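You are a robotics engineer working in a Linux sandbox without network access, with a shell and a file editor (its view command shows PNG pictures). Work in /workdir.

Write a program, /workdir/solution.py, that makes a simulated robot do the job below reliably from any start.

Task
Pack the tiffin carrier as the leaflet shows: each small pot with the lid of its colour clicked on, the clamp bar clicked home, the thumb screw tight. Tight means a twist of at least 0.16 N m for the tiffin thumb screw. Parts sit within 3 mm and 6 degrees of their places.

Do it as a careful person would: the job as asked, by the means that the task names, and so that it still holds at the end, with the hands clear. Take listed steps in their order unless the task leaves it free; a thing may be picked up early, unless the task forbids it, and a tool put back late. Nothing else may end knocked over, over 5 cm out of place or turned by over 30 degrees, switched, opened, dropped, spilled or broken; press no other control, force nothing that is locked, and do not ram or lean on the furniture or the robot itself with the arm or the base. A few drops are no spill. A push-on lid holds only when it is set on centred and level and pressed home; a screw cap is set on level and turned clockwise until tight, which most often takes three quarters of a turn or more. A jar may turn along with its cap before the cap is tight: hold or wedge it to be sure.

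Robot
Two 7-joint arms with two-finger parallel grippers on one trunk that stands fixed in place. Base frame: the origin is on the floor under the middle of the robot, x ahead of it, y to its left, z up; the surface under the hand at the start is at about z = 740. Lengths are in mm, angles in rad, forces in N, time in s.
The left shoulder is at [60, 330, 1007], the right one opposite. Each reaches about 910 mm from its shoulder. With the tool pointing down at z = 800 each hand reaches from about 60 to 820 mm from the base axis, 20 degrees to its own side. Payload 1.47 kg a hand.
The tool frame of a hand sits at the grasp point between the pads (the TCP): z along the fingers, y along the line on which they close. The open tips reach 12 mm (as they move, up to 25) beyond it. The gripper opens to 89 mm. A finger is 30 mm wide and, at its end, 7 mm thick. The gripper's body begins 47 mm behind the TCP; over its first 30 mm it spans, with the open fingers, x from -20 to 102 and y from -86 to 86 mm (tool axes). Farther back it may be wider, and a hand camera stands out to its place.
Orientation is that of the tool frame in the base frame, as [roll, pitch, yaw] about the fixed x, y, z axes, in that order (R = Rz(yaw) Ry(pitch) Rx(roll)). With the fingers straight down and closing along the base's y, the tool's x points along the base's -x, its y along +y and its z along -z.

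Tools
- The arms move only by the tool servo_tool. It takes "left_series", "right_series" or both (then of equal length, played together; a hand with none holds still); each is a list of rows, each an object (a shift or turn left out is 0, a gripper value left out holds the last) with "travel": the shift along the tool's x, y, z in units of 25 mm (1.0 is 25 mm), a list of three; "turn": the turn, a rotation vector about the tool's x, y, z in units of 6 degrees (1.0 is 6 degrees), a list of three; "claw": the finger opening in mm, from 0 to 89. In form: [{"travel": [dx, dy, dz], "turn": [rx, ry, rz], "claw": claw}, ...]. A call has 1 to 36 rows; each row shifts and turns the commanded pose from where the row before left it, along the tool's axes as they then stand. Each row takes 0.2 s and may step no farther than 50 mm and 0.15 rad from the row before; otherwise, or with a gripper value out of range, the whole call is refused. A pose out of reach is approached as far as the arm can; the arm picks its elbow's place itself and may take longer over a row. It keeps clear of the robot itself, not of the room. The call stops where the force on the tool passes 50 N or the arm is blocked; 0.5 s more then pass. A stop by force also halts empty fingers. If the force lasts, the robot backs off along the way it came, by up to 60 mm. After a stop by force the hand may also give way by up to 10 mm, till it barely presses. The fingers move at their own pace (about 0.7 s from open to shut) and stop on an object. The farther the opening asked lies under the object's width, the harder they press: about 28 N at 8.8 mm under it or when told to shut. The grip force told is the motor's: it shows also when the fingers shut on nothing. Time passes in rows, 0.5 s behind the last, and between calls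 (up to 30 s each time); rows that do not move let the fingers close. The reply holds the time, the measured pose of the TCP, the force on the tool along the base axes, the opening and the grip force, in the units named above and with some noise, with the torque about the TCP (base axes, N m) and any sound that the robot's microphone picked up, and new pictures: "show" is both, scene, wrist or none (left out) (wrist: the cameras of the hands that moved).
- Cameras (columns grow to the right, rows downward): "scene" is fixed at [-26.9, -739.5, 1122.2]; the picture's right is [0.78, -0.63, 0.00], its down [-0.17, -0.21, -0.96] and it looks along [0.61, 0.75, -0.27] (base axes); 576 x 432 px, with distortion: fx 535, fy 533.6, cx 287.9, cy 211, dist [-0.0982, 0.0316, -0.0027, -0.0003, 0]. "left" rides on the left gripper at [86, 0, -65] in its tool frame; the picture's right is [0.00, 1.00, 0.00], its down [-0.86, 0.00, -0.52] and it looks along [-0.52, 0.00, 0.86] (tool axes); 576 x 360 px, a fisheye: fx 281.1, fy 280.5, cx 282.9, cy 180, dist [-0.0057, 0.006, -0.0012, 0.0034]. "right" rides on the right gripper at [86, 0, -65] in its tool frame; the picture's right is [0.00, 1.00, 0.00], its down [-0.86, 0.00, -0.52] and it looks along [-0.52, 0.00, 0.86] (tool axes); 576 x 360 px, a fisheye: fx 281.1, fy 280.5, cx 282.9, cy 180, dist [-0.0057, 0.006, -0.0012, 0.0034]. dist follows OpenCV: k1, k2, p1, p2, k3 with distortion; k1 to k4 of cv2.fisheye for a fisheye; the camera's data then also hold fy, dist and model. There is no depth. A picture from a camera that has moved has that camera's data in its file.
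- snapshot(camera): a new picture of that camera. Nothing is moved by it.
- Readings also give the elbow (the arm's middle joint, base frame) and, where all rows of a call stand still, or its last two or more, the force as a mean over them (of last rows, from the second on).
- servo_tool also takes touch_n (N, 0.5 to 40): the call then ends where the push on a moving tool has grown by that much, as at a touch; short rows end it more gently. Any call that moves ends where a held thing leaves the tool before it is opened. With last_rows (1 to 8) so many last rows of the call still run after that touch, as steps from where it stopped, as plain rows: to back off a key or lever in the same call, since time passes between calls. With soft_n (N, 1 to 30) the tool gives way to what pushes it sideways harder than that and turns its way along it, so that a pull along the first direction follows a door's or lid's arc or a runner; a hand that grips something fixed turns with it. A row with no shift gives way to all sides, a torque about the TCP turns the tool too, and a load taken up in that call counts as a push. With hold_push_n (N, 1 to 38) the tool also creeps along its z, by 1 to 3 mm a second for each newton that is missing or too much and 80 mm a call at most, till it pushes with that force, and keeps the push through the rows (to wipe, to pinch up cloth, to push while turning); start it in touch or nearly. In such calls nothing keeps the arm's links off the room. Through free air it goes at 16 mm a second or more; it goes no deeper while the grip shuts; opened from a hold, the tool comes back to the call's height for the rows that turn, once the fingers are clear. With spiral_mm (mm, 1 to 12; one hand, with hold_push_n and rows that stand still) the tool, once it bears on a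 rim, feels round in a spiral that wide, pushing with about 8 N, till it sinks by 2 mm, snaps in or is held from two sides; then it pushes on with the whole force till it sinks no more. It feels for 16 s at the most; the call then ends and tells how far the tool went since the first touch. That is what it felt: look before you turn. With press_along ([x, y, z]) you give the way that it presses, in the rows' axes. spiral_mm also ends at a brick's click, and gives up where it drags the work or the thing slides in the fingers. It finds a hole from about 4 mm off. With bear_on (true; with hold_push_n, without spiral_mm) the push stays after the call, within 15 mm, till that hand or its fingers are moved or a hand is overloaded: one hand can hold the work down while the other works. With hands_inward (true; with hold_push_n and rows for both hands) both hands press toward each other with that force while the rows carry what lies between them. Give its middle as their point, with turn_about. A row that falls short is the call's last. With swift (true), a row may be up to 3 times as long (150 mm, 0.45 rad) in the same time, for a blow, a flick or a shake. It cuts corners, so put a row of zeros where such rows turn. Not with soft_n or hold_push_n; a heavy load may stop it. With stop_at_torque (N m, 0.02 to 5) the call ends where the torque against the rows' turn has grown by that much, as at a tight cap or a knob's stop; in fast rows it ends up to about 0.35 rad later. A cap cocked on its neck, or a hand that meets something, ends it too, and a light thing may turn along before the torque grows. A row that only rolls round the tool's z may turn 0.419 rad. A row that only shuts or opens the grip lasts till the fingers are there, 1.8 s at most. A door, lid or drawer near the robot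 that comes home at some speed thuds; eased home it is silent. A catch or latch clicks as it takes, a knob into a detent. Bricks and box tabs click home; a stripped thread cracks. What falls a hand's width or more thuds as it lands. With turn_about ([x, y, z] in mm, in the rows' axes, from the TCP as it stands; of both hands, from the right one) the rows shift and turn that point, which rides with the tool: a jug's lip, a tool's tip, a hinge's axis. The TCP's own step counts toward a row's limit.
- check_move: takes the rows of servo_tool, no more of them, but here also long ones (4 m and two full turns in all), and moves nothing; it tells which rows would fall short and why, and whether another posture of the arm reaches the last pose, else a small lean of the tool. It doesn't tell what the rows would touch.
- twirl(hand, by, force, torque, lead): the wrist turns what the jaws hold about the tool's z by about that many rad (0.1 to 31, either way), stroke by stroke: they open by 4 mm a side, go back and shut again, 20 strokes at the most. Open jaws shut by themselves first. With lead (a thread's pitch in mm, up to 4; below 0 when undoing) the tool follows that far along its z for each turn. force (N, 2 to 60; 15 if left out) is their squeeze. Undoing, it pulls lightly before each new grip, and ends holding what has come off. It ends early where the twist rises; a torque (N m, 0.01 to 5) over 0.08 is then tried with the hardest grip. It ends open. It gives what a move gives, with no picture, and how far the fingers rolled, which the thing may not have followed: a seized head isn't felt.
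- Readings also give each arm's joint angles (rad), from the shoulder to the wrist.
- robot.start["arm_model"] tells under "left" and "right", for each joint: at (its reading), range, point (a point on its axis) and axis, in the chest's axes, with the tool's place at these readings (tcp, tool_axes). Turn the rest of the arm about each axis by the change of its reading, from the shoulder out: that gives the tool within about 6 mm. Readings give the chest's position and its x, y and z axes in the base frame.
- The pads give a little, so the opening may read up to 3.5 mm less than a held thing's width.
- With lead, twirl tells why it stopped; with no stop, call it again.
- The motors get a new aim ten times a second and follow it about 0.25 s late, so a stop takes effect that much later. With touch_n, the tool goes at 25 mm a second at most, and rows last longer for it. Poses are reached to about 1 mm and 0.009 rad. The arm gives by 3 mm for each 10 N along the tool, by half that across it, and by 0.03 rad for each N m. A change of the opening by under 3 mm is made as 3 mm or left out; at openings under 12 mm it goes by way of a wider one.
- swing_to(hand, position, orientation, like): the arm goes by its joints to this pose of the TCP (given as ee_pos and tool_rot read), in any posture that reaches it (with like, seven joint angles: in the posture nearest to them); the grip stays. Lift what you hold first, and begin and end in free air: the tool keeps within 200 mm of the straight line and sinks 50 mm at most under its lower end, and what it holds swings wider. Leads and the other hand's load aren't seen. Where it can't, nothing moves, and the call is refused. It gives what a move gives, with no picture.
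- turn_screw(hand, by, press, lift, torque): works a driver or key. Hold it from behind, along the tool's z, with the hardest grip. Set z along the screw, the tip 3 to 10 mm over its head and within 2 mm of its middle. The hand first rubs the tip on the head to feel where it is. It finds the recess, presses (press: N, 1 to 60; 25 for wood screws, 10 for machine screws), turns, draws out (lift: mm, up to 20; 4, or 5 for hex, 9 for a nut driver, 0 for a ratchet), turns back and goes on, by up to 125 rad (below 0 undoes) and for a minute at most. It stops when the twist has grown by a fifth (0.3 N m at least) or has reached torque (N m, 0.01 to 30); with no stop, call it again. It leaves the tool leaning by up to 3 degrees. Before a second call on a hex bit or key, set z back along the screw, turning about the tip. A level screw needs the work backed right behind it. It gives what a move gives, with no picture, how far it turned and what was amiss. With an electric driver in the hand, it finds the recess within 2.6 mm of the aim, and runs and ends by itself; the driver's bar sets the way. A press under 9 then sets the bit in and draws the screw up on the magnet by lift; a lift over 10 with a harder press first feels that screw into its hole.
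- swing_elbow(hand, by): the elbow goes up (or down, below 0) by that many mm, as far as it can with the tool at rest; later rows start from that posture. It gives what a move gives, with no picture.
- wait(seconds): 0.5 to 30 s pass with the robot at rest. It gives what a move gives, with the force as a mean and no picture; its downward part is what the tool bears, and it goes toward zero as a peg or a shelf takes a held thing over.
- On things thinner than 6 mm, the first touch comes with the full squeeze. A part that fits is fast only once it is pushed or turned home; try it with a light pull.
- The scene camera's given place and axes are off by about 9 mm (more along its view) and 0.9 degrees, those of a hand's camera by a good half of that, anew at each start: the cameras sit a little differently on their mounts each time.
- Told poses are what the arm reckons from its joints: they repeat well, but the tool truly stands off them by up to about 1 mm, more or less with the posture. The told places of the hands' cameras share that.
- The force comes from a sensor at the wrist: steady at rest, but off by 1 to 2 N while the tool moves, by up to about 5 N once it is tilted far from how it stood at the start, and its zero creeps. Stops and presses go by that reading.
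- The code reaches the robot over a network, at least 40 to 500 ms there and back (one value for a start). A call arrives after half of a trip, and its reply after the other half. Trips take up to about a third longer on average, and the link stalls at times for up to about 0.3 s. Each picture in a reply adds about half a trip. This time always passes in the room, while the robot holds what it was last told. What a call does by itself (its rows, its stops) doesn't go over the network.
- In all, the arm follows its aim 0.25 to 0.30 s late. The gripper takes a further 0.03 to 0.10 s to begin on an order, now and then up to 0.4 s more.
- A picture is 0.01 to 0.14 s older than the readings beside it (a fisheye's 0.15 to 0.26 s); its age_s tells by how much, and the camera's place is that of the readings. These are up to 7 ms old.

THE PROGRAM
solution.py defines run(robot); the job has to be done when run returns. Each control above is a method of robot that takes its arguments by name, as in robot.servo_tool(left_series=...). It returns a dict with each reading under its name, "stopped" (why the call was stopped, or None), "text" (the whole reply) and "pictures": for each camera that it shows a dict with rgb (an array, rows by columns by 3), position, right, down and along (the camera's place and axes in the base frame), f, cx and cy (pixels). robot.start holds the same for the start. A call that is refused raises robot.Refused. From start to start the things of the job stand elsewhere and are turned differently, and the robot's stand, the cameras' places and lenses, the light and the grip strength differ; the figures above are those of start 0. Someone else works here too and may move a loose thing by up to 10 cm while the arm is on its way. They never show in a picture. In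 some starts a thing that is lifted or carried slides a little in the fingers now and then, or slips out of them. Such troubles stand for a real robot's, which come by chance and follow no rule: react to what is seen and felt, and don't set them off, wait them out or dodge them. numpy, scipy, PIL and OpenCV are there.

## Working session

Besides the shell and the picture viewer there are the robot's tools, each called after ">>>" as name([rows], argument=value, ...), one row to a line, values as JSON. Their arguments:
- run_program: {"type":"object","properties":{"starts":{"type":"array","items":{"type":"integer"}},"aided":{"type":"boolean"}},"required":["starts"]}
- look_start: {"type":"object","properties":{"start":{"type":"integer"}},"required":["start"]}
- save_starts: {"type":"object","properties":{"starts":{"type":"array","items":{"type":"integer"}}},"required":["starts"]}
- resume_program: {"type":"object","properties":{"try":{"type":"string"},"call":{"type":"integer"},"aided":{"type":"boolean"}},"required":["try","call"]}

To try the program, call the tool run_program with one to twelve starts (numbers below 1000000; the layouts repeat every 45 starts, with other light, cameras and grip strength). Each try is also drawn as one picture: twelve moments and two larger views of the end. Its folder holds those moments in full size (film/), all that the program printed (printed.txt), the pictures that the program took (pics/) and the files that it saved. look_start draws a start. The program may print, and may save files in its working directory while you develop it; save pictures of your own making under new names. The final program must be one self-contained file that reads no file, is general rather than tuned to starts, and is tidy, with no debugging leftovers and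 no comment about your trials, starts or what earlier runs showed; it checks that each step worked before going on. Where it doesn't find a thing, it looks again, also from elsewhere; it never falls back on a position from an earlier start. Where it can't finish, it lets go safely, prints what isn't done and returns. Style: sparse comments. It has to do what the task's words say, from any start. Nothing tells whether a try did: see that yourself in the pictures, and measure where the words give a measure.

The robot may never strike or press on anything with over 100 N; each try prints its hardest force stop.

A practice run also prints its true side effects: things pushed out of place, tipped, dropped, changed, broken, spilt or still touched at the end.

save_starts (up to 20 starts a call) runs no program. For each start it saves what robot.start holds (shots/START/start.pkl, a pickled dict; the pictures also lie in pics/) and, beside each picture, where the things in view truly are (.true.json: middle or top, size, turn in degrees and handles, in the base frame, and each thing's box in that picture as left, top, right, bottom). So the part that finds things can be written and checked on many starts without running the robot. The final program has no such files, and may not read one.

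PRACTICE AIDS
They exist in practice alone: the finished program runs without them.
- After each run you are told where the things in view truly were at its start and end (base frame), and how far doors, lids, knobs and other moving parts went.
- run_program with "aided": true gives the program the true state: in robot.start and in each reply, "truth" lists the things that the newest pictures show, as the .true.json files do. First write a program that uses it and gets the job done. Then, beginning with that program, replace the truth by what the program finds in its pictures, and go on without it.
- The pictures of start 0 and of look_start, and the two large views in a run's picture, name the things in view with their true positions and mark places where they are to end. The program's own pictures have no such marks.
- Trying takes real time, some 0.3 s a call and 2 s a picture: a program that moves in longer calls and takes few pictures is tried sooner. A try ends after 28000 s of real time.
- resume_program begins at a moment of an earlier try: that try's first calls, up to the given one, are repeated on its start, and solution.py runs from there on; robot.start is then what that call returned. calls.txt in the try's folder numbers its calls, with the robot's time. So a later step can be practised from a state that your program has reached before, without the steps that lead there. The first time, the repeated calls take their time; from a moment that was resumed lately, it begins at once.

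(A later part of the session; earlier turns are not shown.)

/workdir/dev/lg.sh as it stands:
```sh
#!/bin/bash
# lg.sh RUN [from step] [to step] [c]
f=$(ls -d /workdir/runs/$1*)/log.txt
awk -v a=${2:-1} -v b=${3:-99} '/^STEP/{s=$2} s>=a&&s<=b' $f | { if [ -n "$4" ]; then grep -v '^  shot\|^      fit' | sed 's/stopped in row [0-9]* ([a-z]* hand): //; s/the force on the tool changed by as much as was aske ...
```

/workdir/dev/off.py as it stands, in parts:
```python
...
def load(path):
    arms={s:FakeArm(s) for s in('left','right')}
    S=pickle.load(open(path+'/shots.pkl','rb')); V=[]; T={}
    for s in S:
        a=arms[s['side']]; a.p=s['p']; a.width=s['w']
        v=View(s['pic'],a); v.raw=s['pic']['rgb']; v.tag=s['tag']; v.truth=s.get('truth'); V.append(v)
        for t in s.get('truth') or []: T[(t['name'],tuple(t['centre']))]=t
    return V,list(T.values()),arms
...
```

```bash
cd /workdir; dev/lg.sh 026_start1 1 11 | grep -v 'search\|^STEP'; dev/lg.sh 026_start1 12 14 c | grep -v 'take\|grasp'
```

```text
 NOT THERE rice tin [543. 248.7 752. ] err [ 55. -39.3 0.5] dyaw 0.1 tilt 0/0
 hold rice tin [ 0. -56.2 53.5] ax [-0. -0.] [449.5 89.8 971.1] err [ 0.5 -0.2 0.6] dyaw -1.4 tilt 0/1
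 carrier True frame [450.2 89.7 752. ] err [ 0.2 -0.3 0. ] dyaw 0.1 tilt 0/0
 lower True want [450.2 89.7 758.3] got [450.5 89. 758.5]
 nested True (array([449.8, 89.2, 756.8]), array([ 0.3, -0.2]), np.float32(0.92)) [450.1 89. 758.3] err [ 0.1 -0. 0.8] dyaw 0.2 tilt 0/0
DONE 1 call 74 86s [450.1 89. 758.3] err [ 0.1 -0. 0.8] dyaw 0.2 tilt 0/0
 hold dal tin [-0.3 56.3 53.1] ax [ 0.3 -0.1] [449.8 88.7 971.4] err [ 0.7 -0.3 0.9] dyaw 1.4 tilt 0/0
 carrier True rice tin [450.1 89. 758.3] err [ 0.1 -0. 0.8] dyaw 0.2 tilt 0/0
 lower False want [449.9 89.3 798.3] got [450.1 89.9 922.1]
 hold dal tin [-0.3 56.3 53.1] ax [ 0.3 -0.1] [449.8 89.9 971.9] err [ 0.8 -0. 0.4] dyaw 1.6 tilt 0/1
 carrier True rice tin [450.1 89. 758.3] err [ 0.1 -0. 0.8] dyaw 0.2 tilt 0/0
 lower True want [449.9 89.3 798.3] got [450.4 88.5 798.7]
 nested True (array([450.2, 88.7, 798.4]), array([-0.3, 0.9]), np.float32(0.88)) [450. 89.2 798.3] err [0. 0.2 0.8] dyaw -0.2 tilt 0/0
DONE 2 call 105 81s [450. 89.2 798.3] err [0. 0.2 0.8] dyaw -0.2 tilt 0/0
 hold egg curry tin [ 0.1 56.3 53.1] ax [-0.1 -0.1] [449.3 89.7 972.8] err [ 0.2 -0.3 0.3] dyaw 0.9 tilt 0/1
 carrier True dal tin [450. 89.2 798.3] err [0. 0.2 0.8] dyaw -0.2 tilt 0/0
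 lower True want [449.7 89.6 838.3] got [449.6 89.4 838.6]
 nested True (array([449. , 89.5, 838. ]), array([-0.3, 0.1]), np.float32(0.88)) [448.9 89.5 838.3] err [-0.1 -0.5 0.8] dyaw -0.7 tilt 0/0
DONE 3 call 129 77s [448.9 89.5 838.3] err [-0.1 -0.5 0.8] dyaw -0.7 tilt 0/0
 hold divided tin [ -0.1 -56.4 53. ] ax [0.1 0.2] [449.2 89.3 972.5] err [ 0.2 0.3 -0. ] dyaw -1.3 tilt 0/0
 carrier True egg curry tin [448.9 89.5 838.3] err [-0.1 -0.5 0.8] dyaw -0.7 tilt 0/0
 lower True want [449.1 89.7 878.3] got [449.8 89.2 878.1]
 nested True (array([449. , 89.5, 877.7]), array([0.1, 0. ]), np.float32(0.84)) [449.2 89.5 878.3] err [ 0.2 -0.5 0.8] dyaw 0.4 tilt 0/0
DONE 4 call 155 71s [449.2 89.5 878.3] err [ 0.2 -0.5 0.8] dyaw 0.4 tilt 0/0
 hold pickle pot [-7.6 -0. 39.3] ax [-0.1 -0.1] [414.9 88. 972.4] err [-1. 0. 0.4] dyaw 0.0 tilt 0/0
 carrier True divided tin [448.9 89.7 878.3] err [-0.1 -0.3 0.8] dyaw 0.4 tilt 0/0
 lower True want [415.9 88.9 883.3] got [415.9 89.2 883.2]
 carrier True divided tin [448.9 90. 878.3] err [-0.1 0. 0.8] dyaw 0.4 tilt 0/0
 compartment True [1. 0.2 0. ] [416.9 89.5 883.3] err [-0.1 0.5 0.3] dyaw 0.0 tilt 0/0
DONE 5 call 177 49s [416.9 89.5 883.3] err [-0.1 0.5 0.3] dyaw 0.0 tilt 0/0
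 hold chutney pot [ 2.8 -0. 42.4] ax [0.9 0.1] [478.3 90.1 969.5] err [-3.5 0.1 -3.5] dyaw 0.0 tilt 1/0
 carrier True divided tin [448.9 89.8 878.3] err [-0.1 -0.2 0.8] dyaw 0.4 tilt 0/0
 lower True want [481.9 90.5 883.3] got [483. 90.6 879.8]
 carrier True divided tin [448.9 89.7 878.3] err [-0.1 -0.3 0.8] dyaw 0.4 tilt 0/0
 compartment False [3.3 0. 0. ] [485.1 90.5 883.3] err [-0.9 0.5 0.3] dyaw 0.0 tilt 0/0
 hold chutney pot [ 2.5 -0.2 42.4] ax [1.2 0.5] [482.2 91. 972.7] err [-0.8 0. 0.7] dyaw 0.0 tilt 0/0
 carrier True divided tin [449.1 89.6 878.3] err [ 0.1 -0.4 0.8] dyaw 0.4 tilt 0/0
 lower True want [482.1 90.4 883.3] got [481.9 90.1 883.3]
 carrier True divided tin [449.3 89.9 878.3] err [ 0.3 -0.1 0.8] dyaw 0.4 tilt 0/0
 compartment True [-0.1 -0.3 0. ] [482.1 90.3 883.3] err [-0.9 0.3 0.3] dyaw 0.0 tilt 0/0
DONE 6 call 217 94s [482.1 90.3 883.3] err [-0.9 0.3 0.3] dyaw 0.0 tilt 0/0
 hold pickle pot lid [-4.7 0.2 26.5] ax [-0.3 -0.1] [416.8 89.2 979.7] err [-0.2 0.1 0.5] dyaw 0.0 tilt 0/0
 carrier True divided tin [449. 89.5 878.3] err [ 0. -0.5 0.8] dyaw 0.4 tilt 0/0
 lower True want [416.9 89.5 899.3] got [416.3 89.6 899.3]
DONE 7 call 248 70s [417.7 89.4 899.3] err [1.7 0.4 1.1] dyaw 0.0 tilt 0/0
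 hold chutney pot lid [ 5.1 0. 26.7] ax [-0.2 0.2] [482.6 90.2 978.4] err [0.6 0.1 0.2] dyaw 0.0 tilt 0/0
 carrier True divided tin [449.4 90. 878.3] err [-0.6 0. 0.8] dyaw 0.4 tilt 0/0
 lower True want [482.1 90.3 899.3] got [482.3 90.2 899.2]
DONE 8 call 279 74s [481.4 90.6 899.3] err [-0.6 0.6 1.1] dyaw 0.0 tilt 0/0
 hold first laddoo [-1.1 0.2 36.7] ax [ 0. -0.1] [449.9 55.6 971.3] err [-0.1 -0.4 0.3] dyaw 0.0 tilt 0/0
 carrier True divided tin [449.9 89.5 878.3] err [-0.1 -0.5 0.8] dyaw 0.4 tilt 0/0
 lower True want [450.7 55. 883.3] got [450.6 55.4 883.3]
 carrier True divided tin [449.1 89.6 878.3] err [0.1 0.6 0.8] dyaw 0.4 tilt 0/0
 compartment True [ 0. -0.7 0. ] [449.9 55.9 883.3] err [-0.1 0.9 0.3] dyaw 0.0 tilt 0/0
DONE 9 call 301 42s [449.9 55.9 883.3] err [-0.1 0.9 0.3] dyaw 0.0 tilt 0/0
 hold second laddoo [-0.3 -0.1 37.3] ax [-0.1 0.1] [449.2 123.7 971.8] err [ 0.1 -0.3 -0.2] dyaw 0.0 tilt 0/0
 carrier True divided tin [449.4 89.3 878.3] err [0.4 0.3 0.8] dyaw 0.4 tilt 0/0
 lower True want [448.6 123. 883.3] got [448.9 123.7 882.9]
 carrier True divided tin [449.2 89.8 878.3] err [ 0.2 -0.2 0.8] dyaw 0.4 tilt 0/0
 compartment True [0.4 1.3 0. ] [448.8 124.1 883.3] err [-0.2 0.1 0.3] dyaw 0.0 tilt 0/0
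DONE 10 call 322 43s [448.8 124.1 883.3] err [-0.2 0.1 0.3] dyaw 0.0 tilt 0/0
 hold lid [-0.3 0.1 37.6] ax [-0. -0.] [448.7 89.4 970.8] err [-0.3 0.4 -0.2] dyaw 0.0 tilt 0/0
 carrier True divided tin [449.2 89.8 878.3] err [ 0.2 -0.2 0.8] dyaw 0.4 tilt 0/0
 lower True want [449.3 89.8 918.3] got [449.2 89.9 919.8]
 nested True (array([449.3, 89.9, 919.3]), array([ 0.2, -0.6]), np.float64(0.81)) [449. 89.8 918.3] err [-0. -0.2 -1.7] dyaw 0.0 tilt 0/0
DONE 11 call 346 41s [449. 89.8 918.3] err [-0. -0.2 -1.7] dyaw 0.0 tilt 0/0
STEP 12 the clamp bar clicked home
 c347 r n12 p [ 484.6 -253.5 1010.8] yaw -89 lean 0 F [ 0.1 -0.4 0. ] w 33.5 0.1 q7 -1.1 
 c348 r n1 {'show': 'wrist'} p [ 484.8 -254.1 1010.8] yaw -90 lean 0 F [ 0.7 -0.9 -0.5] w 33.5 0.1 q7 -1.1 
 c349 r n3 p [ 485.8 -255.1 886.3] yaw -90 lean 0 F [ 1. -0.7 -0.4] w 33.5 0.1 q7 -1.1 
 c350 r n1 {'show': 'wrist'} p [ 485.8 -255.5 886.1] yaw -90 lean 0 F [ 0.6 -0.7 -0.5] w 33.5 0.0 q7 -1.1 
 c351 r n2 p [ 484.8 -254.3 828.3] yaw -90 lean 0 F [ 0.4 -0.4 -0.7] w 33.5 0.1 q7 -1.0 
 c352 r n1 {'show': 'wrist'} p [ 485.6 -255.1 828.3] yaw -90 lean 0 F [ 0.5 -0.7 -0.6] w 33.5 0.0 q7 -1.0 
 c353 r n2 p [ 485.7 -255. 814.3] yaw -90 lean 0 F [ 0.6 -0.9 -0.6] w 33.5 0.0 q7 -1.0 
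 c354 r n9 {'touch_n': 5} p [ 485.7 -255.5 789.9] yaw -90 lean 0 F [ 0.7 -0.9 -0.4] w 33.5 0.0 q7 -0.9 
 c355 r n1 p [ 485.8 -255.7 790. ] yaw -90 lean 0 F [ 0.6 -1. -0.3] w 33.5 0.0 q7 -0.9 
 c356 r n1 p [ 485.8 -254.6 789.9] yaw -90 lean 0 F [ 0.6 -1.1 -0.9] w 33.5 0.1 q7 -0.9 
 c357 r n1 p [ 485.7 -254.5 789.9] yaw -90 lean 0 F [ 0.6 -1. -0.5] w 21.9 28.0 q7 -0.9 
 c358 r n4 p [ 485.9 -254.5 814.6] yaw -90 lean 0 F [ 0.5 -0.9 -1.4] w 21.9 28.0 q7 -1.0 
 c359 r n7 p [ 484.9 -254. 1004.8] yaw -90 lean 0 F [ 0.6 -0.8 -1.5] w 21.9 28.3 q7 -1.1 
 c360 r n12 p [ 451. 89.8 1004.5] yaw -90 lean 0 F [ 0.6 -1.1 -1.9] w 21.9 27.7 q7 -1.0 
 c361 r n1 {'show': 'wrist'} p [ 450.2 89.7 1004.6] yaw -90 lean 0 F [ 0.6 -0.9 -1.5] w 21.9 27.5 q7 -1.0 
 hold clamp bar [-0.3 -0. 27.9] ax [-0.2 0. ] [450.2 89.3 976.7] err [ 0.2 -0.7 -0.3] dyaw -0.0 tilt 0/0
 carrier True lid [449.4 89.4 918.3] err [ 0.4 -0.6 -1.7] dyaw 0.0 tilt 0/0
 c362 r n5 {'touch_n': 4.5} p [448.2 90.7 992.5] yaw -90 lean 0 F [ 0.7 -0.8 -1.3] w 21.9 27.4 q7 -1.0 
 c363 r n10 {'touch_n': 3.5} p [448.2 90.5 983.7] yaw -90 lean 0 F [ 0.7 -0.7 -1.4] w 21.9 28.0 q7 -1.0 
 c364 r n18 {'touch_n': 3} p [448.9 90.4 978.3] yaw -90 lean 0 F [ 1.6 -1. -0.1] w 21.9 27.7 q7 -1.0 TOUCH
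 lower True want [449.2 90. 950. ] got [448.9 90. 950.4]
 c365 r n5 {'hold_push_n': 10} p [449. 90.5 978.1] yaw -90 lean 0 F [ 1.2 -1.4 8.8] w 21.9 27.8 q7 -1.0 
 c366 r n5 {'hold_push_n': 14} p [449.4 90.7 978. ] yaw -90 lean 0 F [-0.5 -2.5 13.4] w 21.9 28.1 q7 -1.0 
 c367 r n5 {'hold_push_n': 18} p [449.4 90.6 976.6] yaw -90 lean 0 F [-3.6 -5.8 17.3] w 21.9 28.0 q7 -1.0 ['heard: snap']
 c368 r n1 p [449.3 90.6 976.5] yaw -90 lean 0 F [ 0.4 -1. -0.4] w 34.3 0.1 q7 -1.0 
 c369 r n5 p [ 447.6 90.4 1024.3] yaw -90 lean 0 F [ 0.4 -1. -0.5] w 34.3 0.1 q7 -1.0 
 c370 r n1 p [ 449.3 50. 1034.6] yaw -90 lean 0 F [ 0.6 -0.8 -0.5] w 70.5 0.1 q7 -1.0 
 c371 r n1 {'show': 'wrist'} p [ 449.3 50. 1034.6] yaw -90 lean 0 F [ 0.6 -0.9 -0.5] w 70.5 0.2 q7 -1.0 
DONE 12 call 371 52s [449.8 89.9 949. ] err [ 0.7 -0.2 -0. ] dyaw -0.5 tilt 0/0
STEP 13 the thumb screw in the bar
 c372 r n20 p [ 281.4 -273. 1010.2] yaw 116 lean 0 F [ 0.5 -0.8 -0.7] w 41.3 0.0 q7 1.8 
 c373 r n1 {'show': 'wrist'} p [ 281.8 -272.8 1010.4] yaw 116 lean 0 F [ 0.5 -0.7 -0.5] w 41.3 0.2 q7 1.8 
 c374 r n3 p [ 283.1 -271.3 881.1] yaw 115 lean 0 F [ 0.5 -0.9 -0.6] w 41.3 0.0 q7 1.8 
 c375 r n1 {'show': 'wrist'} p [ 283.3 -271.2 880.2] yaw 115 lean 0 F [ 0.5 -0.9 -0.4] w 41.3 0.1 q7 1.8 
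 c376 r n2 p [ 282.8 -271.2 823.3] yaw 117 lean 0 F [ 0.4 -1.6 -0.6] w 41.3 0.1 q7 1.8 
 c377 r n1 {'show': 'wrist'} p [ 283.1 -271. 823.4] yaw 117 lean 0 F [ 0.6 -1. -0.5] w 41.3 0.0 q7 1.8 
 c378 r n2 p [ 283. -269.6 806.8] yaw 117 lean 0 F [ 0.4 -1. -0.7] w 41.3 0.0 q7 1.8 
 c379 r n8 {'touch_n': 5} p [ 283.1 -269.5 782.9] yaw 116 lean 0 F [ 0.5 -0.8 -0.7] w 41.3 0.1 q7 1.8 
 c380 r n1 p [ 283.1 -269.5 783.1] yaw 116 lean 0 F [ 0.4 -0.8 -0.2] w 29.7 28.0 q7 1.8 
 c381 r n4 p [ 283.6 -268.8 808.5] yaw 116 lean 0 F [ 0.7 -0.9 -1.4] w 29.7 28.2 q7 1.8 
 c382 r n9 p [ 283.4 -268.7 1059.5] yaw 116 lean 0 F [ 0.2 -0.7 -1.2] w 29.7 27.7 q7 1.8 
 c383 r n22 p [ 370.3 -98.6 1060.3] yaw -73 lean 0 F [ 0.2 -1.1 -1.3] w 29.7 27.7 q7 -0.6 
 c384 r n12 p [ 455.9 71.9 1060.3] yaw -73 lean 91 F [ 0.1 -1. 0.4] w 29.7 27.8 q7 -1.1 
 c385 r n2 p [ 455.2 71.7 1028.6] yaw -73 lean 90 F [ 0.8 -1.4 -0.9] w 29.7 27.9 q7 -1.2 
 c386 r n1 {'show': 'wrist'} p [ 455.3 71.7 1028.7] yaw -73 lean 90 F [ 0.7 -1.1 -0.4] w 29.7 28.2 q7 -1.2 
 hold thumb screw [-7.3 -0.1 18.6] ax [57.3 -0.3] [ 449.7 89.5 1021.5] err [-0.3 2.4 -1.5] dyaw 0.0 tilt 0/1
 carrier True lid [449.4 89.4 918.3] err [ 0.4 -0.6 -1.7] dyaw 0.0 tilt 0/0
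 c387 r n8 {'touch_n': 4.5} p [ 456.5 72.2 1006.3] yaw -73 lean 90 F [ 0.8 -0.9 -0.5] w 29.7 28.0 q7 -1.3 
 c388 r n33 {'touch_n': 3} p [ 456.3 71.9 1001.4] yaw -73 lean 90 F [ 0.8 -1. 0.8] w 29.7 28.4 q7 -1.3 TOUCH
 c389 r n26 {'touch_n': 5} p [ 456.3 71.8 1001.3] yaw -73 lean 91 F [ 1.1 -0.9 1. ] w 29.2 28.2 q7 -1.3 TOUCH
 lower False want [449.8 89.9 983.3] got [450.7 89.6 994.2]
 c390 r n1 p [ 456.3 72.1 1027.6] yaw -73 lean 91 F [ 0.7 -1.4 -0.8] w 29.2 28.0 q7 -1.3 
 c391 r n1 p [ 455.2 72.5 1028. ] yaw -73 lean 91 F [ 0.8 -1.2 -0.6] w 29.2 27.7 q7 -1.3 
 c392 r n1 {'show': 'wrist'} p [ 455.3 72.5 1028.1] yaw -73 lean 91 F [ 0.8 -1.3 -0.7] w 29.2 27.9 q7 -1.3 
 hold thumb screw [-7.3 -0.1 18.6] ax [57.3 -0.3] [ 449.7 90.3 1021. ] err [-0.3 2.3 -2. ] dyaw 0.0 tilt 0/1
 carrier True lid [449.4 89.4 918.3] err [ 0.4 -0.6 -1.7] dyaw 0.0 tilt 0/0
 c393 r n8 {'touch_n': 4.5} p [ 455.4 72.6 1006.4] yaw -73 lean 91 F [ 0.7 -1.1 -0.7] w 29.2 28.0 q7 -1.3 
 c394 r n33 {'touch_n': 3} p [454.8 73.6 998.7] yaw -73 lean 91 F [ 0.8 -0.3 -1. ] w 29.2 27.9 q7 -1.3 TOUCH
 c395 r n22 {'touch_n': 5} p [454.8 73.5 998.5] yaw -73 lean 91 F [ 0.7 -0.8 -0.6] w 29.2 27.7 q7 -1.3 TOUCH
 lower False want [449.8 89.9 983.3] got [449.2 91.3 991.4]
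 c396 r n2 p [ 454.7 73. 1029.1] yaw -73 lean 91 F [ 0.9 -1.5 -0.2] w 29.2 28.1 q7 -1.3 
 c397 r n1 p [ 455.8 72.1 1028.5] yaw -73 lean 90 F [ 0.9 -1. -0.5] w 29.2 28.0 q7 -1.3 
 c398 r n1 {'show': 'wrist'} p [ 455.7 72.2 1028.6] yaw -73 lean 90 F [ 0.7 -1. -0.5] w 29.2 27.7 q7 -1.3 
 hold thumb screw [-7.2 -0.1 18.6] ax [57.3 -0.3] [ 450.1 90. 1021.5] err [-0.9 1.9 -2.5] dyaw 0.0 tilt 0/1
 carrier True lid [449.4 89.4 918.3] err [ 0.4 -0.6 -1.7] dyaw 0.0 tilt 0/0
 c399 r n8 {'touch_n': 4.5} p [ 455.4 71.9 1006. ] yaw -73 lean 90 F [ 0.8 -1. -0.4] w 29.2 27.6 q7 -1.3 
 c400 r n33 {'touch_n': 3} p [ 455.5 71.8 1001.3] yaw -73 lean 90 F [ 1.2 -0.8 1.1] w 29.2 27.8 q7 -1.3 TOUCH
 c401 r n26 {'touch_n': 5} p [454.4 74.2 988.5] yaw -73 lean 91 F [ 0.5 -0.7 0.1] w 29.2 28.3 q7 -1.4 TOUCH
 lower True want [449.8 91.1 983.3] got [448.8 92. 981.5]
 c402 r n1 p [454.7 72.9 988.6] yaw -73 lean 91 F [ 1. -1.1 0.5] w 45.1 0.1 q7 -1.4 
 c403 r n4 p [ 455.1 71.7 1038.9] yaw -73 lean 91 F [ 0.6 -1. 0.4] w 45.1 0.1 q7 -1.3 
 c404 r n12 p [ 458.1 68.9 1060.2] yaw -73 lean 0 F [ 1.5 -1.7 -0.8] w 45.1 0.0 q7 -0.7 
DONE 13 call 404 73s [448.8 92. 981.5] err [-0.2 2. -2.5] dyaw 0.0 tilt 0/0
STEP 14 the thumb screw tight
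 c405 r n14 p [ 453.7 80.3 1055.8] yaw -123 lean 0 F [ 0.6 -1. -0.6] w 50.0 0.0 q7 0.3 ['right hand out of reach, approached as far as the arm can: row 7 (row 7: joint 1 at its end (1 is at the shoul'
 c406 r n1 {'show': 'wrist'} p [ 453.6 80.5 1055.9] yaw -123 lean 0 F [ 0.6 -1.1 -0.6] w 50.0 0.0 q7 0.3 
 c407 r n1 p [ 448.2 89.2 1018.3] yaw -123 lean 0 F [ 0.5 -0.7 -0.5] w 50.0 0.0 q7 0.3 
 c408 r n7 {'touch_n': 4} p [447.9 88.8 999.6] yaw -123 lean 0 F [ 0.4 -0.7 -0.6] w 50.0 0.0 q7 0.3 
 c409 r twirl n0 {'by': 18, 'force': 15, 'torque': 0.21, 'lead': 1.25} p [449.4 90.1 998.9] yaw 81 lean 1 F [ 0.3 -0.5 -0.3] w 44.0 0.1 q7 3.0 ['fingers rolled: 8.325', 'strokes: 10']
 c410 r twirl n0 {'by': 18, 'force': 15, 'torque': 0.21, 'lead': 1.25} p [449.2 90.4 997.9] yaw 82 lean 1 F [ 0.3 -0.8 -0.2] w 43.5 0.1 q7 2.9 ['fingers rolled: 6.58', 'strokes: 9']
 c411 r twirl n0 {'by': 18, 'force': 15, 'torque': 0.21, 'lead': 1.25} p [448.2 87.4 995.7] yaw 73 lean 2 F [ 0.4 -0.6 -0.4] w 44.3 0.0 q7 3.1 ['fingers rolled: 8.395', 'strokes: 8']
 c412 r twirl n0 {'by': 18, 'force': 15, 'torque': 0.21, 'lead': 1.25} p [448.5 87.7 994.9] yaw 72 lean 2 F [ 0.1 -1.1 -0.7] w 44.0 0.0 q7 3.1 ['fingers rolled: 6.283', 'strokes: 8']
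 c413 r twirl n0 {'by': 18, 'force': 15, 'torque': 0.21, 'lead': 1.25} p [448.9 88.9 993.9] yaw 155 lean 1 F [ 0.1 -0.8 -0.1] w 44.0 0.1 q7 1.7 the twist at the wrist rose to the torque asked for ['fi
 c414 r n5 p [ 448.5 88.7 1040.1] yaw 155 lean 1 F [-0.1 -0.9 -0.4] w 44.0 0.0 q7 1.7 
DONE 14 call 414 419s [448.3 88.8 981.5] err [ 0.3 -1.2 5.5] dyaw 0.0 tilt 0/0
 c415 r n12 p [ 338.7 -400. 1060. ] yaw 180 lean 0 F [ 0.3 -0.8 0. ] w 88.3 0.1 q7 0.8 
steps done 15 calls 415 shots 96 1375s
```

View /workdir/runs/026_start1/film.png

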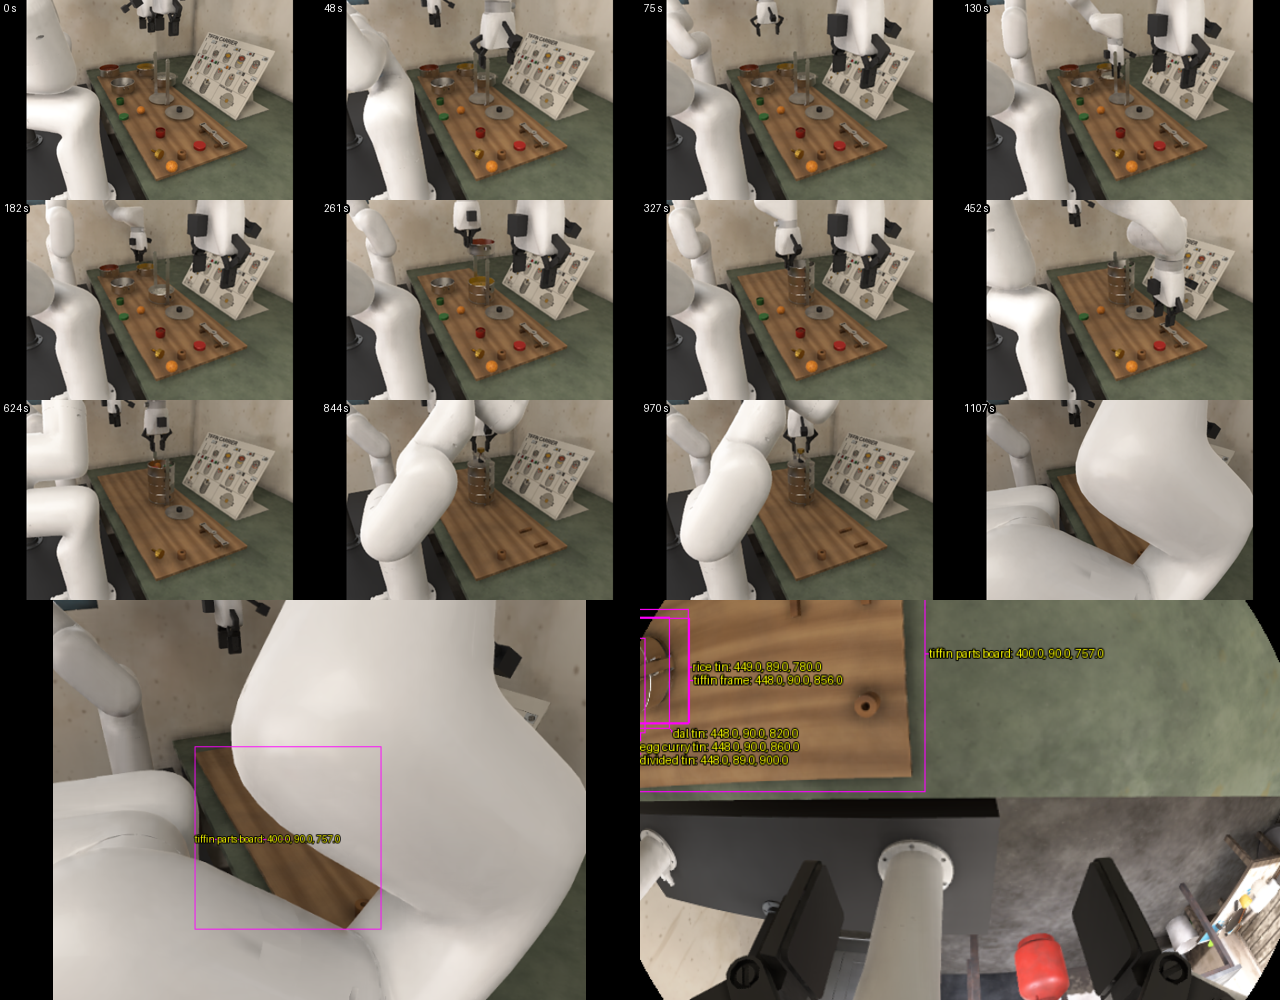

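```bash
cd /workdir && dev/lg.sh 026_start0 1 11 | grep -v 'search\|^STEP\|carrier True\|DONE' | cut -c1-150; dev/lg.sh 026_start0 12 12 c | grep -v 'take\|grasp' | sed -n '14,30p'; for r in 026_start1 026_start0; do grep -B3 '    hold' runs/$r/log.txt | grep 'fit.* 8 \|fit.* 5 \|hold' | tr -s ' '| awk '/hold/{print $2,$3,l; l=""; next}{l=l" |"$0}' | cut -c1-170 | grep -v tin; done; grep -h -o "tiffin lid[^;]*" runs/01[0-7]*/printed.txt | sort | uniq -c | head
```

```text
 hold rice tin [-0.3 56.4 53.3] ax [ 0.3 -0.2] [549.1 39.4 971.8] err [ 0.1 -0.5 0.3] dyaw 1.6 tilt 0/1
 lower True want [549.6 39.3 758.3] got [549.8 38.9 758.3]
 nested True (array([548.8, 38.8, 756.2]), array([0.2, 0.6]), np.float32(0.91)) [549. 39.2 758.3] err [-1. -0.8 0.8] dyaw 0.3 tilt 0/0
 hold dal tin [-0.1 56.2 53.5] ax [ 0.1 -0. ] [550.1 38.8 972. ] err [ 0.1 -1.3 0.5] dyaw 0.7 tilt 0/1
 lower True want [548.6 38.7 798.3] got [548.5 38.3 798.3]
 nested True (array([548. , 38.6, 796.9]), array([-0.6, 0.3]), np.float32(0.91)) [547.7 38.7 798.3] err [-1.3 -0.3 0.8] dyaw 0.3 tilt 0/0
 hold egg curry tin [ 0.1 -56.1 53.3] ax [-0.1 -0.1] [547.6 38.7 973.1] err [-0.5 -0.3 0.6] dyaw -0.9 tilt 0/0
 lower True want [548. 38.6 838.3] got [547.5 39.1 838.1]
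 nested True (array([547.2, 39.1, 837.6]), array([-0.3, 0. ]), np.float32(0.93)) [547.1 39. 838.3] err [-0.9 -1. 0.8] dyaw 0.6 tilt 0/0
 hold divided tin [-0.1 56.3 53.8] ax [ 0.1 -0.1] [547.7 38.2 972.2] err [-0.3 -0.8 -0.3] dyaw 1.2 tilt 0/0
 lower True want [547.5 38.8 878.3] got [547.6 39.4 877.7]
 nested True (array([547.7, 39.4, 877.9]), array([-1.1, 0.4]), np.float32(0.78)) [547.3 39.4 878.3] err [-0.7 -0.6 0.8] dyaw 0.5 tilt 0/0
 NOT THERE thumb screw [ 483.5 -280.8 766.8] err [-2.4 -0.8 -0.2] dyaw 0.0 tilt 90/90
 hold pickle pot [-7.4 0. 39.4] ax [0.1 0. ] [513.3 40.7 972.1] err [-1.7 0.7 0.1] dyaw 0.0 tilt 0/0
 lower True want [514. 41.7 883.3] got [514.7 42.1 883.2]
 compartment True [1.6 0.6 0. ] [515.4 42.2 883.3] err [-1.6 0.2 0.3] dyaw 0.0 tilt 0/0
 NOT THERE thumb screw [ 485.1 -276.8 768.4] err [ 7.2 -18.4 -3.5] dyaw 0.0 tilt 66/90
 hold chutney pot [ 6. 0.1 39.2] ax [ 0. -0.1] [580. 39.6 972. ] err [-1. 0.6 0. ] dyaw 0.0 tilt 0/0
 lower True want [580.1 39.9 883.3] got [580.5 39.2 883. ]
 compartment True [-0. -0.7 0. ] [580. 39.4 883.3] err [-1. 1.4 0.3] dyaw 0.0 tilt 0/0
 NOT THERE thumb screw [ 485.1 -276.8 768.4] err [ 7.2 -18.4 -3.5] dyaw 0.0 tilt 66/90
 NOT THERE pickle pot lid [ 517.2 -373.9 743.2] err [-1.5 3.4 -9.2] dyaw 0.0 tilt 14/0
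 hold pickle pot lid [-4.9 0.1 26.3] ax [0.1 0.1] [515.4 41.5 978.6] err [-0.6 0.5 0.4] dyaw 0.0 tilt 0/0
 lower True want [515.4 42.2 899.3] got [515.6 41.5 899.4]
 hold chutney pot lid [ 4.3 0.1 27.4] ax [ 0. -0.] [578.3 39.7 977.4] err [-0.7 0.7 0.2] dyaw 0.0 tilt 0/0
 lower True want [580. 39.4 899.3] got [580.6 39.7 899.2]
 hold first laddoo [-0.3 0.3 37.3] ax [ 0.1 -0. ] [546.9 6.2 971.3] err [-0.1 0.2 -0.7] dyaw 0.0 tilt 0/0
 lower True want [547.2 6.5 883.3] got [547.3 6.5 882.9]
 compartment True [-0.3 -0.7 0. ] [546.5 6.9 883.3] err [-1.5 0.9 0.3] dyaw 0.0 tilt 0/0
 NOT THERE thumb screw [ 485.6 -280.5 766.8] err [-0. -0.4 -0.2] dyaw 0.0 tilt 90/90
 !! set_aside
 lower True want [379.4 57.9 752. ] got [378.1 58.3 751.8]
 hold second laddoo [-0.5 0.1 37.2] ax [-0.1 0. ] [548.5 73.4 971.5] err [-0.5 -0.6 -0.5] dyaw 0.0 tilt 0/0
 lower True want [549.1 74.2 883.3] got [548.9 74. 883. ]
 compartment True [0. 1.5 0. ] [548.5 74.9 883.3] err [-1.5 0.9 0.3] dyaw 0.0 tilt 0/0
 NOT THERE thumb screw [ 484.6 -276.8 768.4] err [ 7.8 -17.9 -3.5] dyaw 0.0 tilt 66/90
 hold lid [-0.1 0.1 37.5] ax [0.1 0.1] [548.2 39.3 972.1] err [-0.8 0.3 0.1] dyaw 0.0 tilt 0/0
 lower True want [547.7 39.8 918.3] got [548.2 39.8 919.5]
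 nested True (array([548.2, 39.8, 919. ]), array([-0.1, 0.1]), np.float64(0.85)) [548. 39.8 918.3] err [-1. 0.8 -1.7] dyaw 0.0 tilt 0/0
 c373 r n7 p [ 583.5 -303.6 1005.1] yaw -90 lean 0 F [-0.9 0.2 -1.1] w 22.1 27.7 q7 -1.6 
 c374 r n12 p [ 547.4 40.6 1004.9] yaw -91 lean 0 F [-0.8 0. -0.7] w 22.1 28.5 q7 -1.0 
 c375 r n1 {'show': 'wrist'} p [ 546.9 40.5 1004.1] yaw -91 lean 0 F [-0.8 0.2 -0.9] w 22.1 27.6 q7 -1.0 
 hold clamp bar [-0.6 0.3 28. ] ax [0.2 0.1] [547.2 40. 976.1] err [-0.8 1. 0.1] dyaw 0.0 tilt 0/0
 carrier True lid [548.5 39.6 918.3] err [-0.5 0.6 -1.7] dyaw 0.0 tilt 0/0
 c376 r n5 {'touch_n': 4.5} p [547. 40.4 991.1] yaw -91 lean 0 F [-0.6 0.2 -1.1] w 22.1 27.8 q7 -1.0 
 c377 r n9 {'touch_n': 3.5} p [547.3 40.3 982.6] yaw -91 lean 0 F [-0.4 0.1 -0.6] w 22.1 27.4 q7 -1.0 
 c378 r n17 {'touch_n': 3} p [547.7 40.4 978.3] yaw -91 lean 0 F [-0.6 0.3 0.5] w 22.1 28.4 q7 -1.0 TOUCH
 lower True want [547.6 39.9 950. ] got [548. 39.9 950.3]
 c379 r n5 {'hold_push_n': 10} p [547.7 40.4 978.1] yaw -91 lean 1 F [-0.5 -0.4 8.6] w 22.1 27.8 q7 -1.0 
 c380 r n5 {'hold_push_n': 14} p [548. 40.4 978. ] yaw -91 lean 1 F [-2.1 -1.6 13.7] w 22.1 27.8 q7 -1.0 
 c381 r n5 {'hold_push_n': 18} p [548.2 40.4 977.9] yaw -91 lean 1 F [-3.8 -2.8 17.6] w 22.1 27.7 q7 -1.0 
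 c382 r n5 {'hold_push_n': 22} p [548.6 41. 973.9] yaw -91 lean 1 F [-4.6 -3. 18.4] w 22.1 27.6 q7 -1.0 
 !! TROUBLE 382 the clamp bar has not clicked home
 !! set_aside
 c383 r n2 p [547.7 40.2 989.6] yaw -91 lean 0 F [-0.9 0.3 -1.1] w 22.1 28.3 q7 -1.0 
 c384 r n8 p [ 410. -132.9 1006.2] yaw -60 lean 0 F [-0.9 0.1 -0.7] w 22.1 27.2 q7 -1.5 
egg curry  | fit xzbc 8 sc 0.70 n 125 dp [-0.4 0. 0.7] dr [-0. -0.2 -0.6] | fit c 5 sc 0.52 n 124 dp [0. 0. 0.] dr [-0. 0. -1.]
pickle pot  | fit xyzb 8 sc 0.82 n 78 dp [-2.1 -0.1 0.4] dr [-0. -1.9 0. ] | fit xy 5 sc 0.54 n 77 dp [-1.3 -0.1 0. ] dr [0. 0. 0.]
chutney pot  | fit xyzb 8 sc 0.62 n 85 dp [-3.2 0. 3.3] dr [ 0. -0.9 -0. ]
chutney pot  | fit xyzb 8 sc 0.66 n 88 dp [-0.7 0.3 0.5] dr [-0. -2.1 -0. ] | fit xy 5 sc 0.45 n 85 dp [ 0.3 0.2 -0. ] dr [0. 0. 0.]
pickle pot  | fit xyzb 8 sc 1.00 n 46 dp [0.1 0.1 0.3] dr [ 0. -0.1 0. ] | fit xy 5 sc 1.00 n 46 dp [ 0.4 0.1 -0. ] dr [0. 0. 0.]
chutney pot  | fit xyzb 8 sc 0.89 n 43 dp [-0.2 0.1 0.5] dr [-0. -0.3 -0. ] | fit xy 5 sc 0.90 n 41 dp [0.2 0.1 0. ] dr [0. 0. 0.]
first laddoo  | fit xyz 8 sc 0.87 n 45 dp [-1.1 0.1 0.6] dr [0. 0. 0.] | fit xy 5 sc 0.83 n 45 dp [-0.6 0.1 -0. ] dr [0. 0. 0.]
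second laddoo  | fit xyz 8 sc 0.71 n 43 dp [ 0.3 -0.1 -0.5] dr [0. 0. 0.] | fit xy 5 sc 0.78 n 43 dp [-0.1 -0. 0. ] dr [0. 0. 0.]
lid [-0.3  | fit xzb 8 sc 0.83 n 161 dp [-0.4 -0. 0.5] dr [-0. 0. 0.] | fit xy 5 sc 0.86 n 160 dp [-0.3 0.1 -0. ] dr [0. 0. 0.]
clamp bar  | fit xyzbc 8 sc 0.82 n 311 dp [ 0.3 -0. -0.2] dr [-0. 0.1 0. ] | fit xyc 5 sc 0.76 n 311 dp [ 0.2 -0. 0. ] dr [0. 0. 0.1]
thumb screw  | fit xyzb 8 sc 0.90 n 73 dp [-0.6 -0.5 -0.1] dr [ 0. 0.2 -0. ] | fit xy 5 sc 0.92 n 73 dp [-0.6 -0.5 -0. ] dr [0. 0. 0.]
thumb screw  | fit xyzb 8 sc 0.93 n 72 dp [ 0.1 -0. -0.1] dr [-0. 0.1 -0. ] | fit xy 5 sc 0.93 n 72 dp [-0. -0. -0.] dr [0. 0. 0.]
thumb screw  | fit xyzb 8 sc 0.91 n 73 dp [ 0.1 0. -0. ] dr [-0. 0.1 0. ] | fit xy 5 sc 0.92 n 73 dp [0.1 0. 0. ] dr [0. 0. 0.]
egg curry  | fit xzbc 8 sc 0.70 n 121 dp [ 0. -0. 1.1] dr [ 0. -0.6 -0.8] | fit c 5 sc 0.25 n 118 dp [0. 0. 0.] dr [-0. 0. 0.1]
pickle pot  | fit xyzb 8 sc 0.89 n 80 dp [-1.7 0.1 0.6] dr [-0. -2. 0.] | fit xy 5 sc 0.62 n 78 dp [-0.7 0.1 0. ] dr [0. 0. 0.]
chutney pot  | fit xyzb 8 sc 0.75 n 77 dp [-1.7 0.1 0.4] dr [-0. -2.5 -0. ] | fit xy 5 sc 0.38 n 75 dp [0. 0. 0.] dr [0. 0. 0.]
pickle pot  | fit xyzb 8 sc 0.99 n 48 dp [-0.8 0.2 0.9] dr [-0. -0.8 0. ] | fit xy 5 sc 1.00 n 46 dp [0.2 0.2 0. ] dr [0. 0. 0.]
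chutney pot  | fit xyzb 8 sc 0.86 n 41 dp [-1. 0.1 0.3] dr [-0. -0.7 0. ] | fit xy 5 sc 0.85 n 40 dp [-0.7 0.1 0. ] dr [0. 0. 0.]
first laddoo  | fit xyz 8 sc 0.85 n 45 dp [-0.8 0.2 0.8] dr [0. 0. 0.] | fit xy 5 sc 0.84 n 45 dp [-0.1 0.3 0. ] dr [0. 0. 0.]
second laddoo  | fit xyz 8 sc 0.70 n 45 dp [-0.9 0.1 0.4] dr [0. 0. 0.] | fit xy 5 sc 0.69 n 44 dp [-0.5 0.1 -0. ] dr [0. 0. 0.]
lid [-0.1  | fit xzb 8 sc 0.85 n 163 dp [-0.4 -0. 0.3] dr [0. 0. 0.] | fit xy 5 sc 0.85 n 163 dp [-0.3 0.1 -0. ] dr [0. 0. 0.]
clamp bar  | fit xyzbc 8 sc 0.67 n 310 dp [-0.1 0.3 -0.1] dr [-0. -0. 0.2] | fit xyc 5 sc 0.67 n 310 dp [-0.2 0.3 -0. ] dr [0. 0. 0.2]
clamp bar  | fit xyzbc 8 sc 0.71 n 309 dp [-0.5 0.3 -0.2] dr [ 0. 0.1 -0.3] | fit xyc 5 sc 0.71 n 309 dp [-0.6 0.3 0. ] dr [-0. 0. -0.3]
clamp bar  | fit xyzbc 8 sc 0.72 n 307 dp [-0.6 -0. -0.1] dr [-0. -0.1 0.5] | fit xyc 5 sc 0.70 n 307 dp [-0.6 -0. -0. ] dr [-0. -0. 0.5]
clamp bar  | fit xyzbc 8 sc 0.68 n 309 dp [-0.4 0.1 -0. ] dr [-0. -0.1 0.5] | fit xyc 5 sc 0.67 n 309 dp [-0.4 0. -0. ] dr [0. 0. 0.5]
      1 tiffin lid [452.0, 92.0, 931.0] 86.0 0 [918.0, 944.0]
      2 tiffin lid [452.0, 92.0, 983.0] 86.0 0 [969.0, 996.0]
      2 tiffin lid [452.0, 93.0, 931.0] 85.0 0 [918.0, 944.0]
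      1 tiffin lid [452.0, 93.0, 931.0] 86.0 0 [918.0, 944.0]
      1 tiffin lid [463.0, -56.0, 765.0] 86.0 0 [752.0, 778.0]
      1 tiffin lid', [463.0, -56.0, 765.0], 0), ('chutney pot lid', [486.0, 91.0, 905.0], 0), ('pickle pot lid', [419.0, 90.0, 904.0], 0), ('tiffin clamp bar', [485.0, -255.0, 770.0], 0), ('tiffin thumb screw', [275.0, -254.0, 767.0], 90), ('tiffin frame', [451.0, 91.0, 856.0], 0), ('tiffin parts board', [400.0, 90.0, 757.0], 0), ('tiffin leaflet', [737.0, 22.0, 873.0], 0)]
      1 tiffin lid', [463.0, -56.0, 765.0], 0), ('chutney pot lid', [486.0, 93.0, 905.0], 0), ('pickle pot lid', [419.0, 91.0, 904.0], 0), ('tiffin clamp bar', [485.0, -255.0, 770.0], 0), ('tiffin thumb screw', [275.0, -254.0, 767.0], 90), ('tiffin frame', [451.0, 91.0, 856.0], 0), ('tiffin parts board', [400.0, 90.0, 757.0], 0), ('tiffin leaflet', [737.0, 22.0, 873.0], 0)]
```

```bash
cd /workdir && grep -l "tiffin lid \[452" runs/01*/printed.txt; f=$(grep -l "tiffin lid \[452.0, 92.0, 983" runs/01*/printed.txt | head -1); grep -n -A14 "tiffin lid \[452.0, 92.0, 983" $f | cut -c1-220 | head -30; dev/lg.sh 026_start1 11 11 c | grep -v 'take\|grasp' | sed -n '13,24p'; python3 - <<'EOF'
import pickle
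for r in ('026_start1','026_start0'):
    S=pickle.load(open(f'runs/{r}/shots.pkl','rb'))
    l=[(s['tag'],t['centre'],t['tilt'],t.get('size')) for s in S for t in s['truth'] if t['name']=='tiffin lid' and t['centre'][2]>900]
    print(l[:4],l[-1]); print([(t['name'],t['centre'],t.get('size')) for t in S[-22]['truth'] if t['name'] in('laddoo','divided tin')]); print(S[-1]['truth'][0])
EOF
```

```text
runs/012_start1/printed.txt
runs/015_start1/printed.txt
runs/016_start1/printed.txt
13:   TRUE tiffin lid [452.0, 92.0, 983.0] 86.0 0 [969.0, 996.0]
14-low p [452.8  92.  965.6] yaw -180.0 F [ 0.5 -0.6 -1.4] T [0.08 0.09 0.01] w 24.0 gf 27.9  []
15-seat p [452.5  92.3 956. ] yaw -180.0 F [ 0.6 -0.6 -0.3] T [0.16 0.02 0.  ] w 24.0 gf 28.4 stopped in row 17 (right hand): the force on the tool changed by as mu []
16-bottom [451.8   92.12 918.2 ]
17:   TRUE tiffin lid [452.0, 92.0, 983.0] 86.0 0 [969.0, 996.0]
18-push 8 p [452.6  92.4 955.9] yaw -180.0 F [-0.6 -1.5  7.4] T [-0.02  0.16  0.01] w 24.0 gf 28.0  []
19-push 15 p [452.6  92.6 955.8] yaw -179.9 F [-3.1 -4.2 14.4] T [-0.08  0.21  0.02] w 24.0 gf 27.7  []
20-   TRUE tiffin lid [452.0, 92.0, 931.0] 86.0 0 [918.0, 944.0]
21-after [452.54  92.15 918.37] rot [0.38 0.7  0.01] sc 0.72 n 208
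22-frame [450.71  90.55 752.  ] rot [  0.     0.   -90.23] sc 0.69 n 216
23-   TRUE tiffin frame [451.0, 91.0, 856.0] -90.0 0 [752.0, 961.0]
24-   TRUE tiffin clamp bar [485.0, -255.0, 770.0] -90.0 0 [762.0, 778.0]
25-[ 485.05 -254.76  762.  ] rot [  0.     0.   -89.87] sc 0.89 n 324
26-[ 485.56 -254.87  762.  ] rot [  0.    0.  -90.2] sc 0.87 n 324
27-down p [ 485.5 -254.2  789.1] yaw -89.7 F [ 0.5 -0.3 -0.5] T [0.02 0.08 0.  ] w 44.8 gf 0.2  []
28-grip p [ 485.4 -254.1  789.2] yaw -89.7 F [ 0.8 -0.3 -0.6] T [0.02 0.08 0.01] w 21.9 gf 28.4  []
29-up p [ 485.7 -253.4 1024.8] yaw -89.7 F [ 0.5 -0.4 -1.8] T [0.06 0.1  0.01] w 21.9 gf 27.5  []
30-hover [451.77  90.89 967.35] rot [ -0.71   0.19 -90.12] sc 0.78 n 308 [452.16  90.35 966.4 ]
31-   TRUE tiffin clamp bar [452.0, 91.0, 974.0] -90.0 0 [966.0, 982.0]
 c335 r n5 p [ 449.9 89.5 1008.4] yaw 180 lean 0 F [ 0.9 -1. -1.3] w 23.5 28.0 q7 0.6 
 c336 r n1 {'show': 'wrist'} p [ 449. 89.5 1008.4] yaw 180 lean 0 F [ 0.8 -0.7 -1.2] w 23.5 28.2 q7 0.6 
 hold lid [-0.3 0.1 37.6] ax [-0. -0.] [448.7 89.4 970.8] err [-0.3 0.4 -0.2] dyaw 0.0 tilt 0/0
 carrier True divided tin [449.2 89.8 878.3] err [ 0.2 -0.2 0.8] dyaw 0.4 tilt 0/0
 c337 r n3 {'touch_n': 3.5} p [ 449.7 89.9 1001.7] yaw 180 lean 0 F [ 0.6 -0.9 -1.2] w 23.5 28.6 q7 0.6 
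 c338 r n13 {'touch_n': 2.5} p [449.8 90. 988.3] yaw 180 lean 0 F [ 0.6 -0.8 -1.1] w 23.5 28.0 q7 0.6 
 c339 r n8 {'touch_n': 3.5} p [449.2 89.6 964.9] yaw -180 lean 0 F [ 0.7 -0.7 -1.1] w 23.5 27.8 q7 0.6 
 c340 r n23 {'touch_n': 2} p [449.5 89.9 957.4] yaw -180 lean 0 F [ 0.5 -1. -0.3] w 23.5 28.2 q7 0.6 TOUCH
 lower True want [449.3 89.8 918.3] got [449.2 89.9 919.8]
 c341 r n1 p [449.5 89.9 957.4] yaw -180 lean 0 F [ 0.7 -1.1 -0.4] w 34.8 0.1 q7 0.6 
 c342 r n5 p [ 449.2 89.8 1010. ] yaw -180 lean 0 F [ 0.9 -1.1 -0.8] w 34.8 0.0 q7 0.6 
 c343 r n8 p [ 430. 54.9 1009.4] yaw -120 lean 0 F [ 0.8 -0.6 -0.7] w 69.7 0.1 q7 -0.4 
[('c336', [449.0, 89.0, 984.0], 0, [117.0, 117.0, 26.0]), ('c344', [449.0, 90.0, 933.0], 0, [117.0, 117.0, 26.0]), ('c346', [449.0, 90.0, 933.0], 0, [117.0, 117.0, 26.0]), ('c348', [449.0, 90.0, 933.0], 0, [117.0, 117.0, 26.0])] ('c406', [449.0, 90.0, 933.0], 0, [117.0, 117.0, 26.0])
[('divided tin', [449.0, 89.0, 900.0], [142.0, 118.0, 45.0]), ('laddoo', [450.0, 55.0, 899.0], [34.0, 34.0, 32.0]), ('laddoo', [321.0, 9.0, 768.0], [34.0, 34.0, 32.0])]
{'name': 'rice tin', 'centre': [450.0, 90.0, 780.0], 'size': [142.0, 118.0, 45.0], 'yaw': 90.0, 'tilt': 0, 'foot_top_z': [758.0, 803.0]}
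[('c352', [549.0, 39.0, 985.0], 0, [117.0, 117.0, 26.0]), ('c360', [549.0, 39.0, 933.0], 0, [117.0, 117.0, 26.0]), ('c362', [549.0, 39.0, 933.0], 0, [117.0, 117.0, 26.0]), ('c364', [549.0, 39.0, 933.0], 0, [117.0, 117.0, 26.0])] ('c459', [550.0, 40.0, 933.0], 0, [117.0, 117.0, 26.0])
[('divided tin', [548.0, 40.0, 900.0], [142.0, 118.0, 45.0]), ('laddoo', [550.0, 74.0, 899.0], [34.0, 34.0, 32.0]), ('laddoo', [548.0, 6.0, 899.0], [34.0, 34.0, 32.0])]
{'name': 'rice tin', 'centre': [550.0, 40.0, 780.0], 'size': [142.0, 118.0, 45.0], 'yaw': 89.0, 'tilt': 0, 'foot_top_z': [758.0, 803.0]}
```

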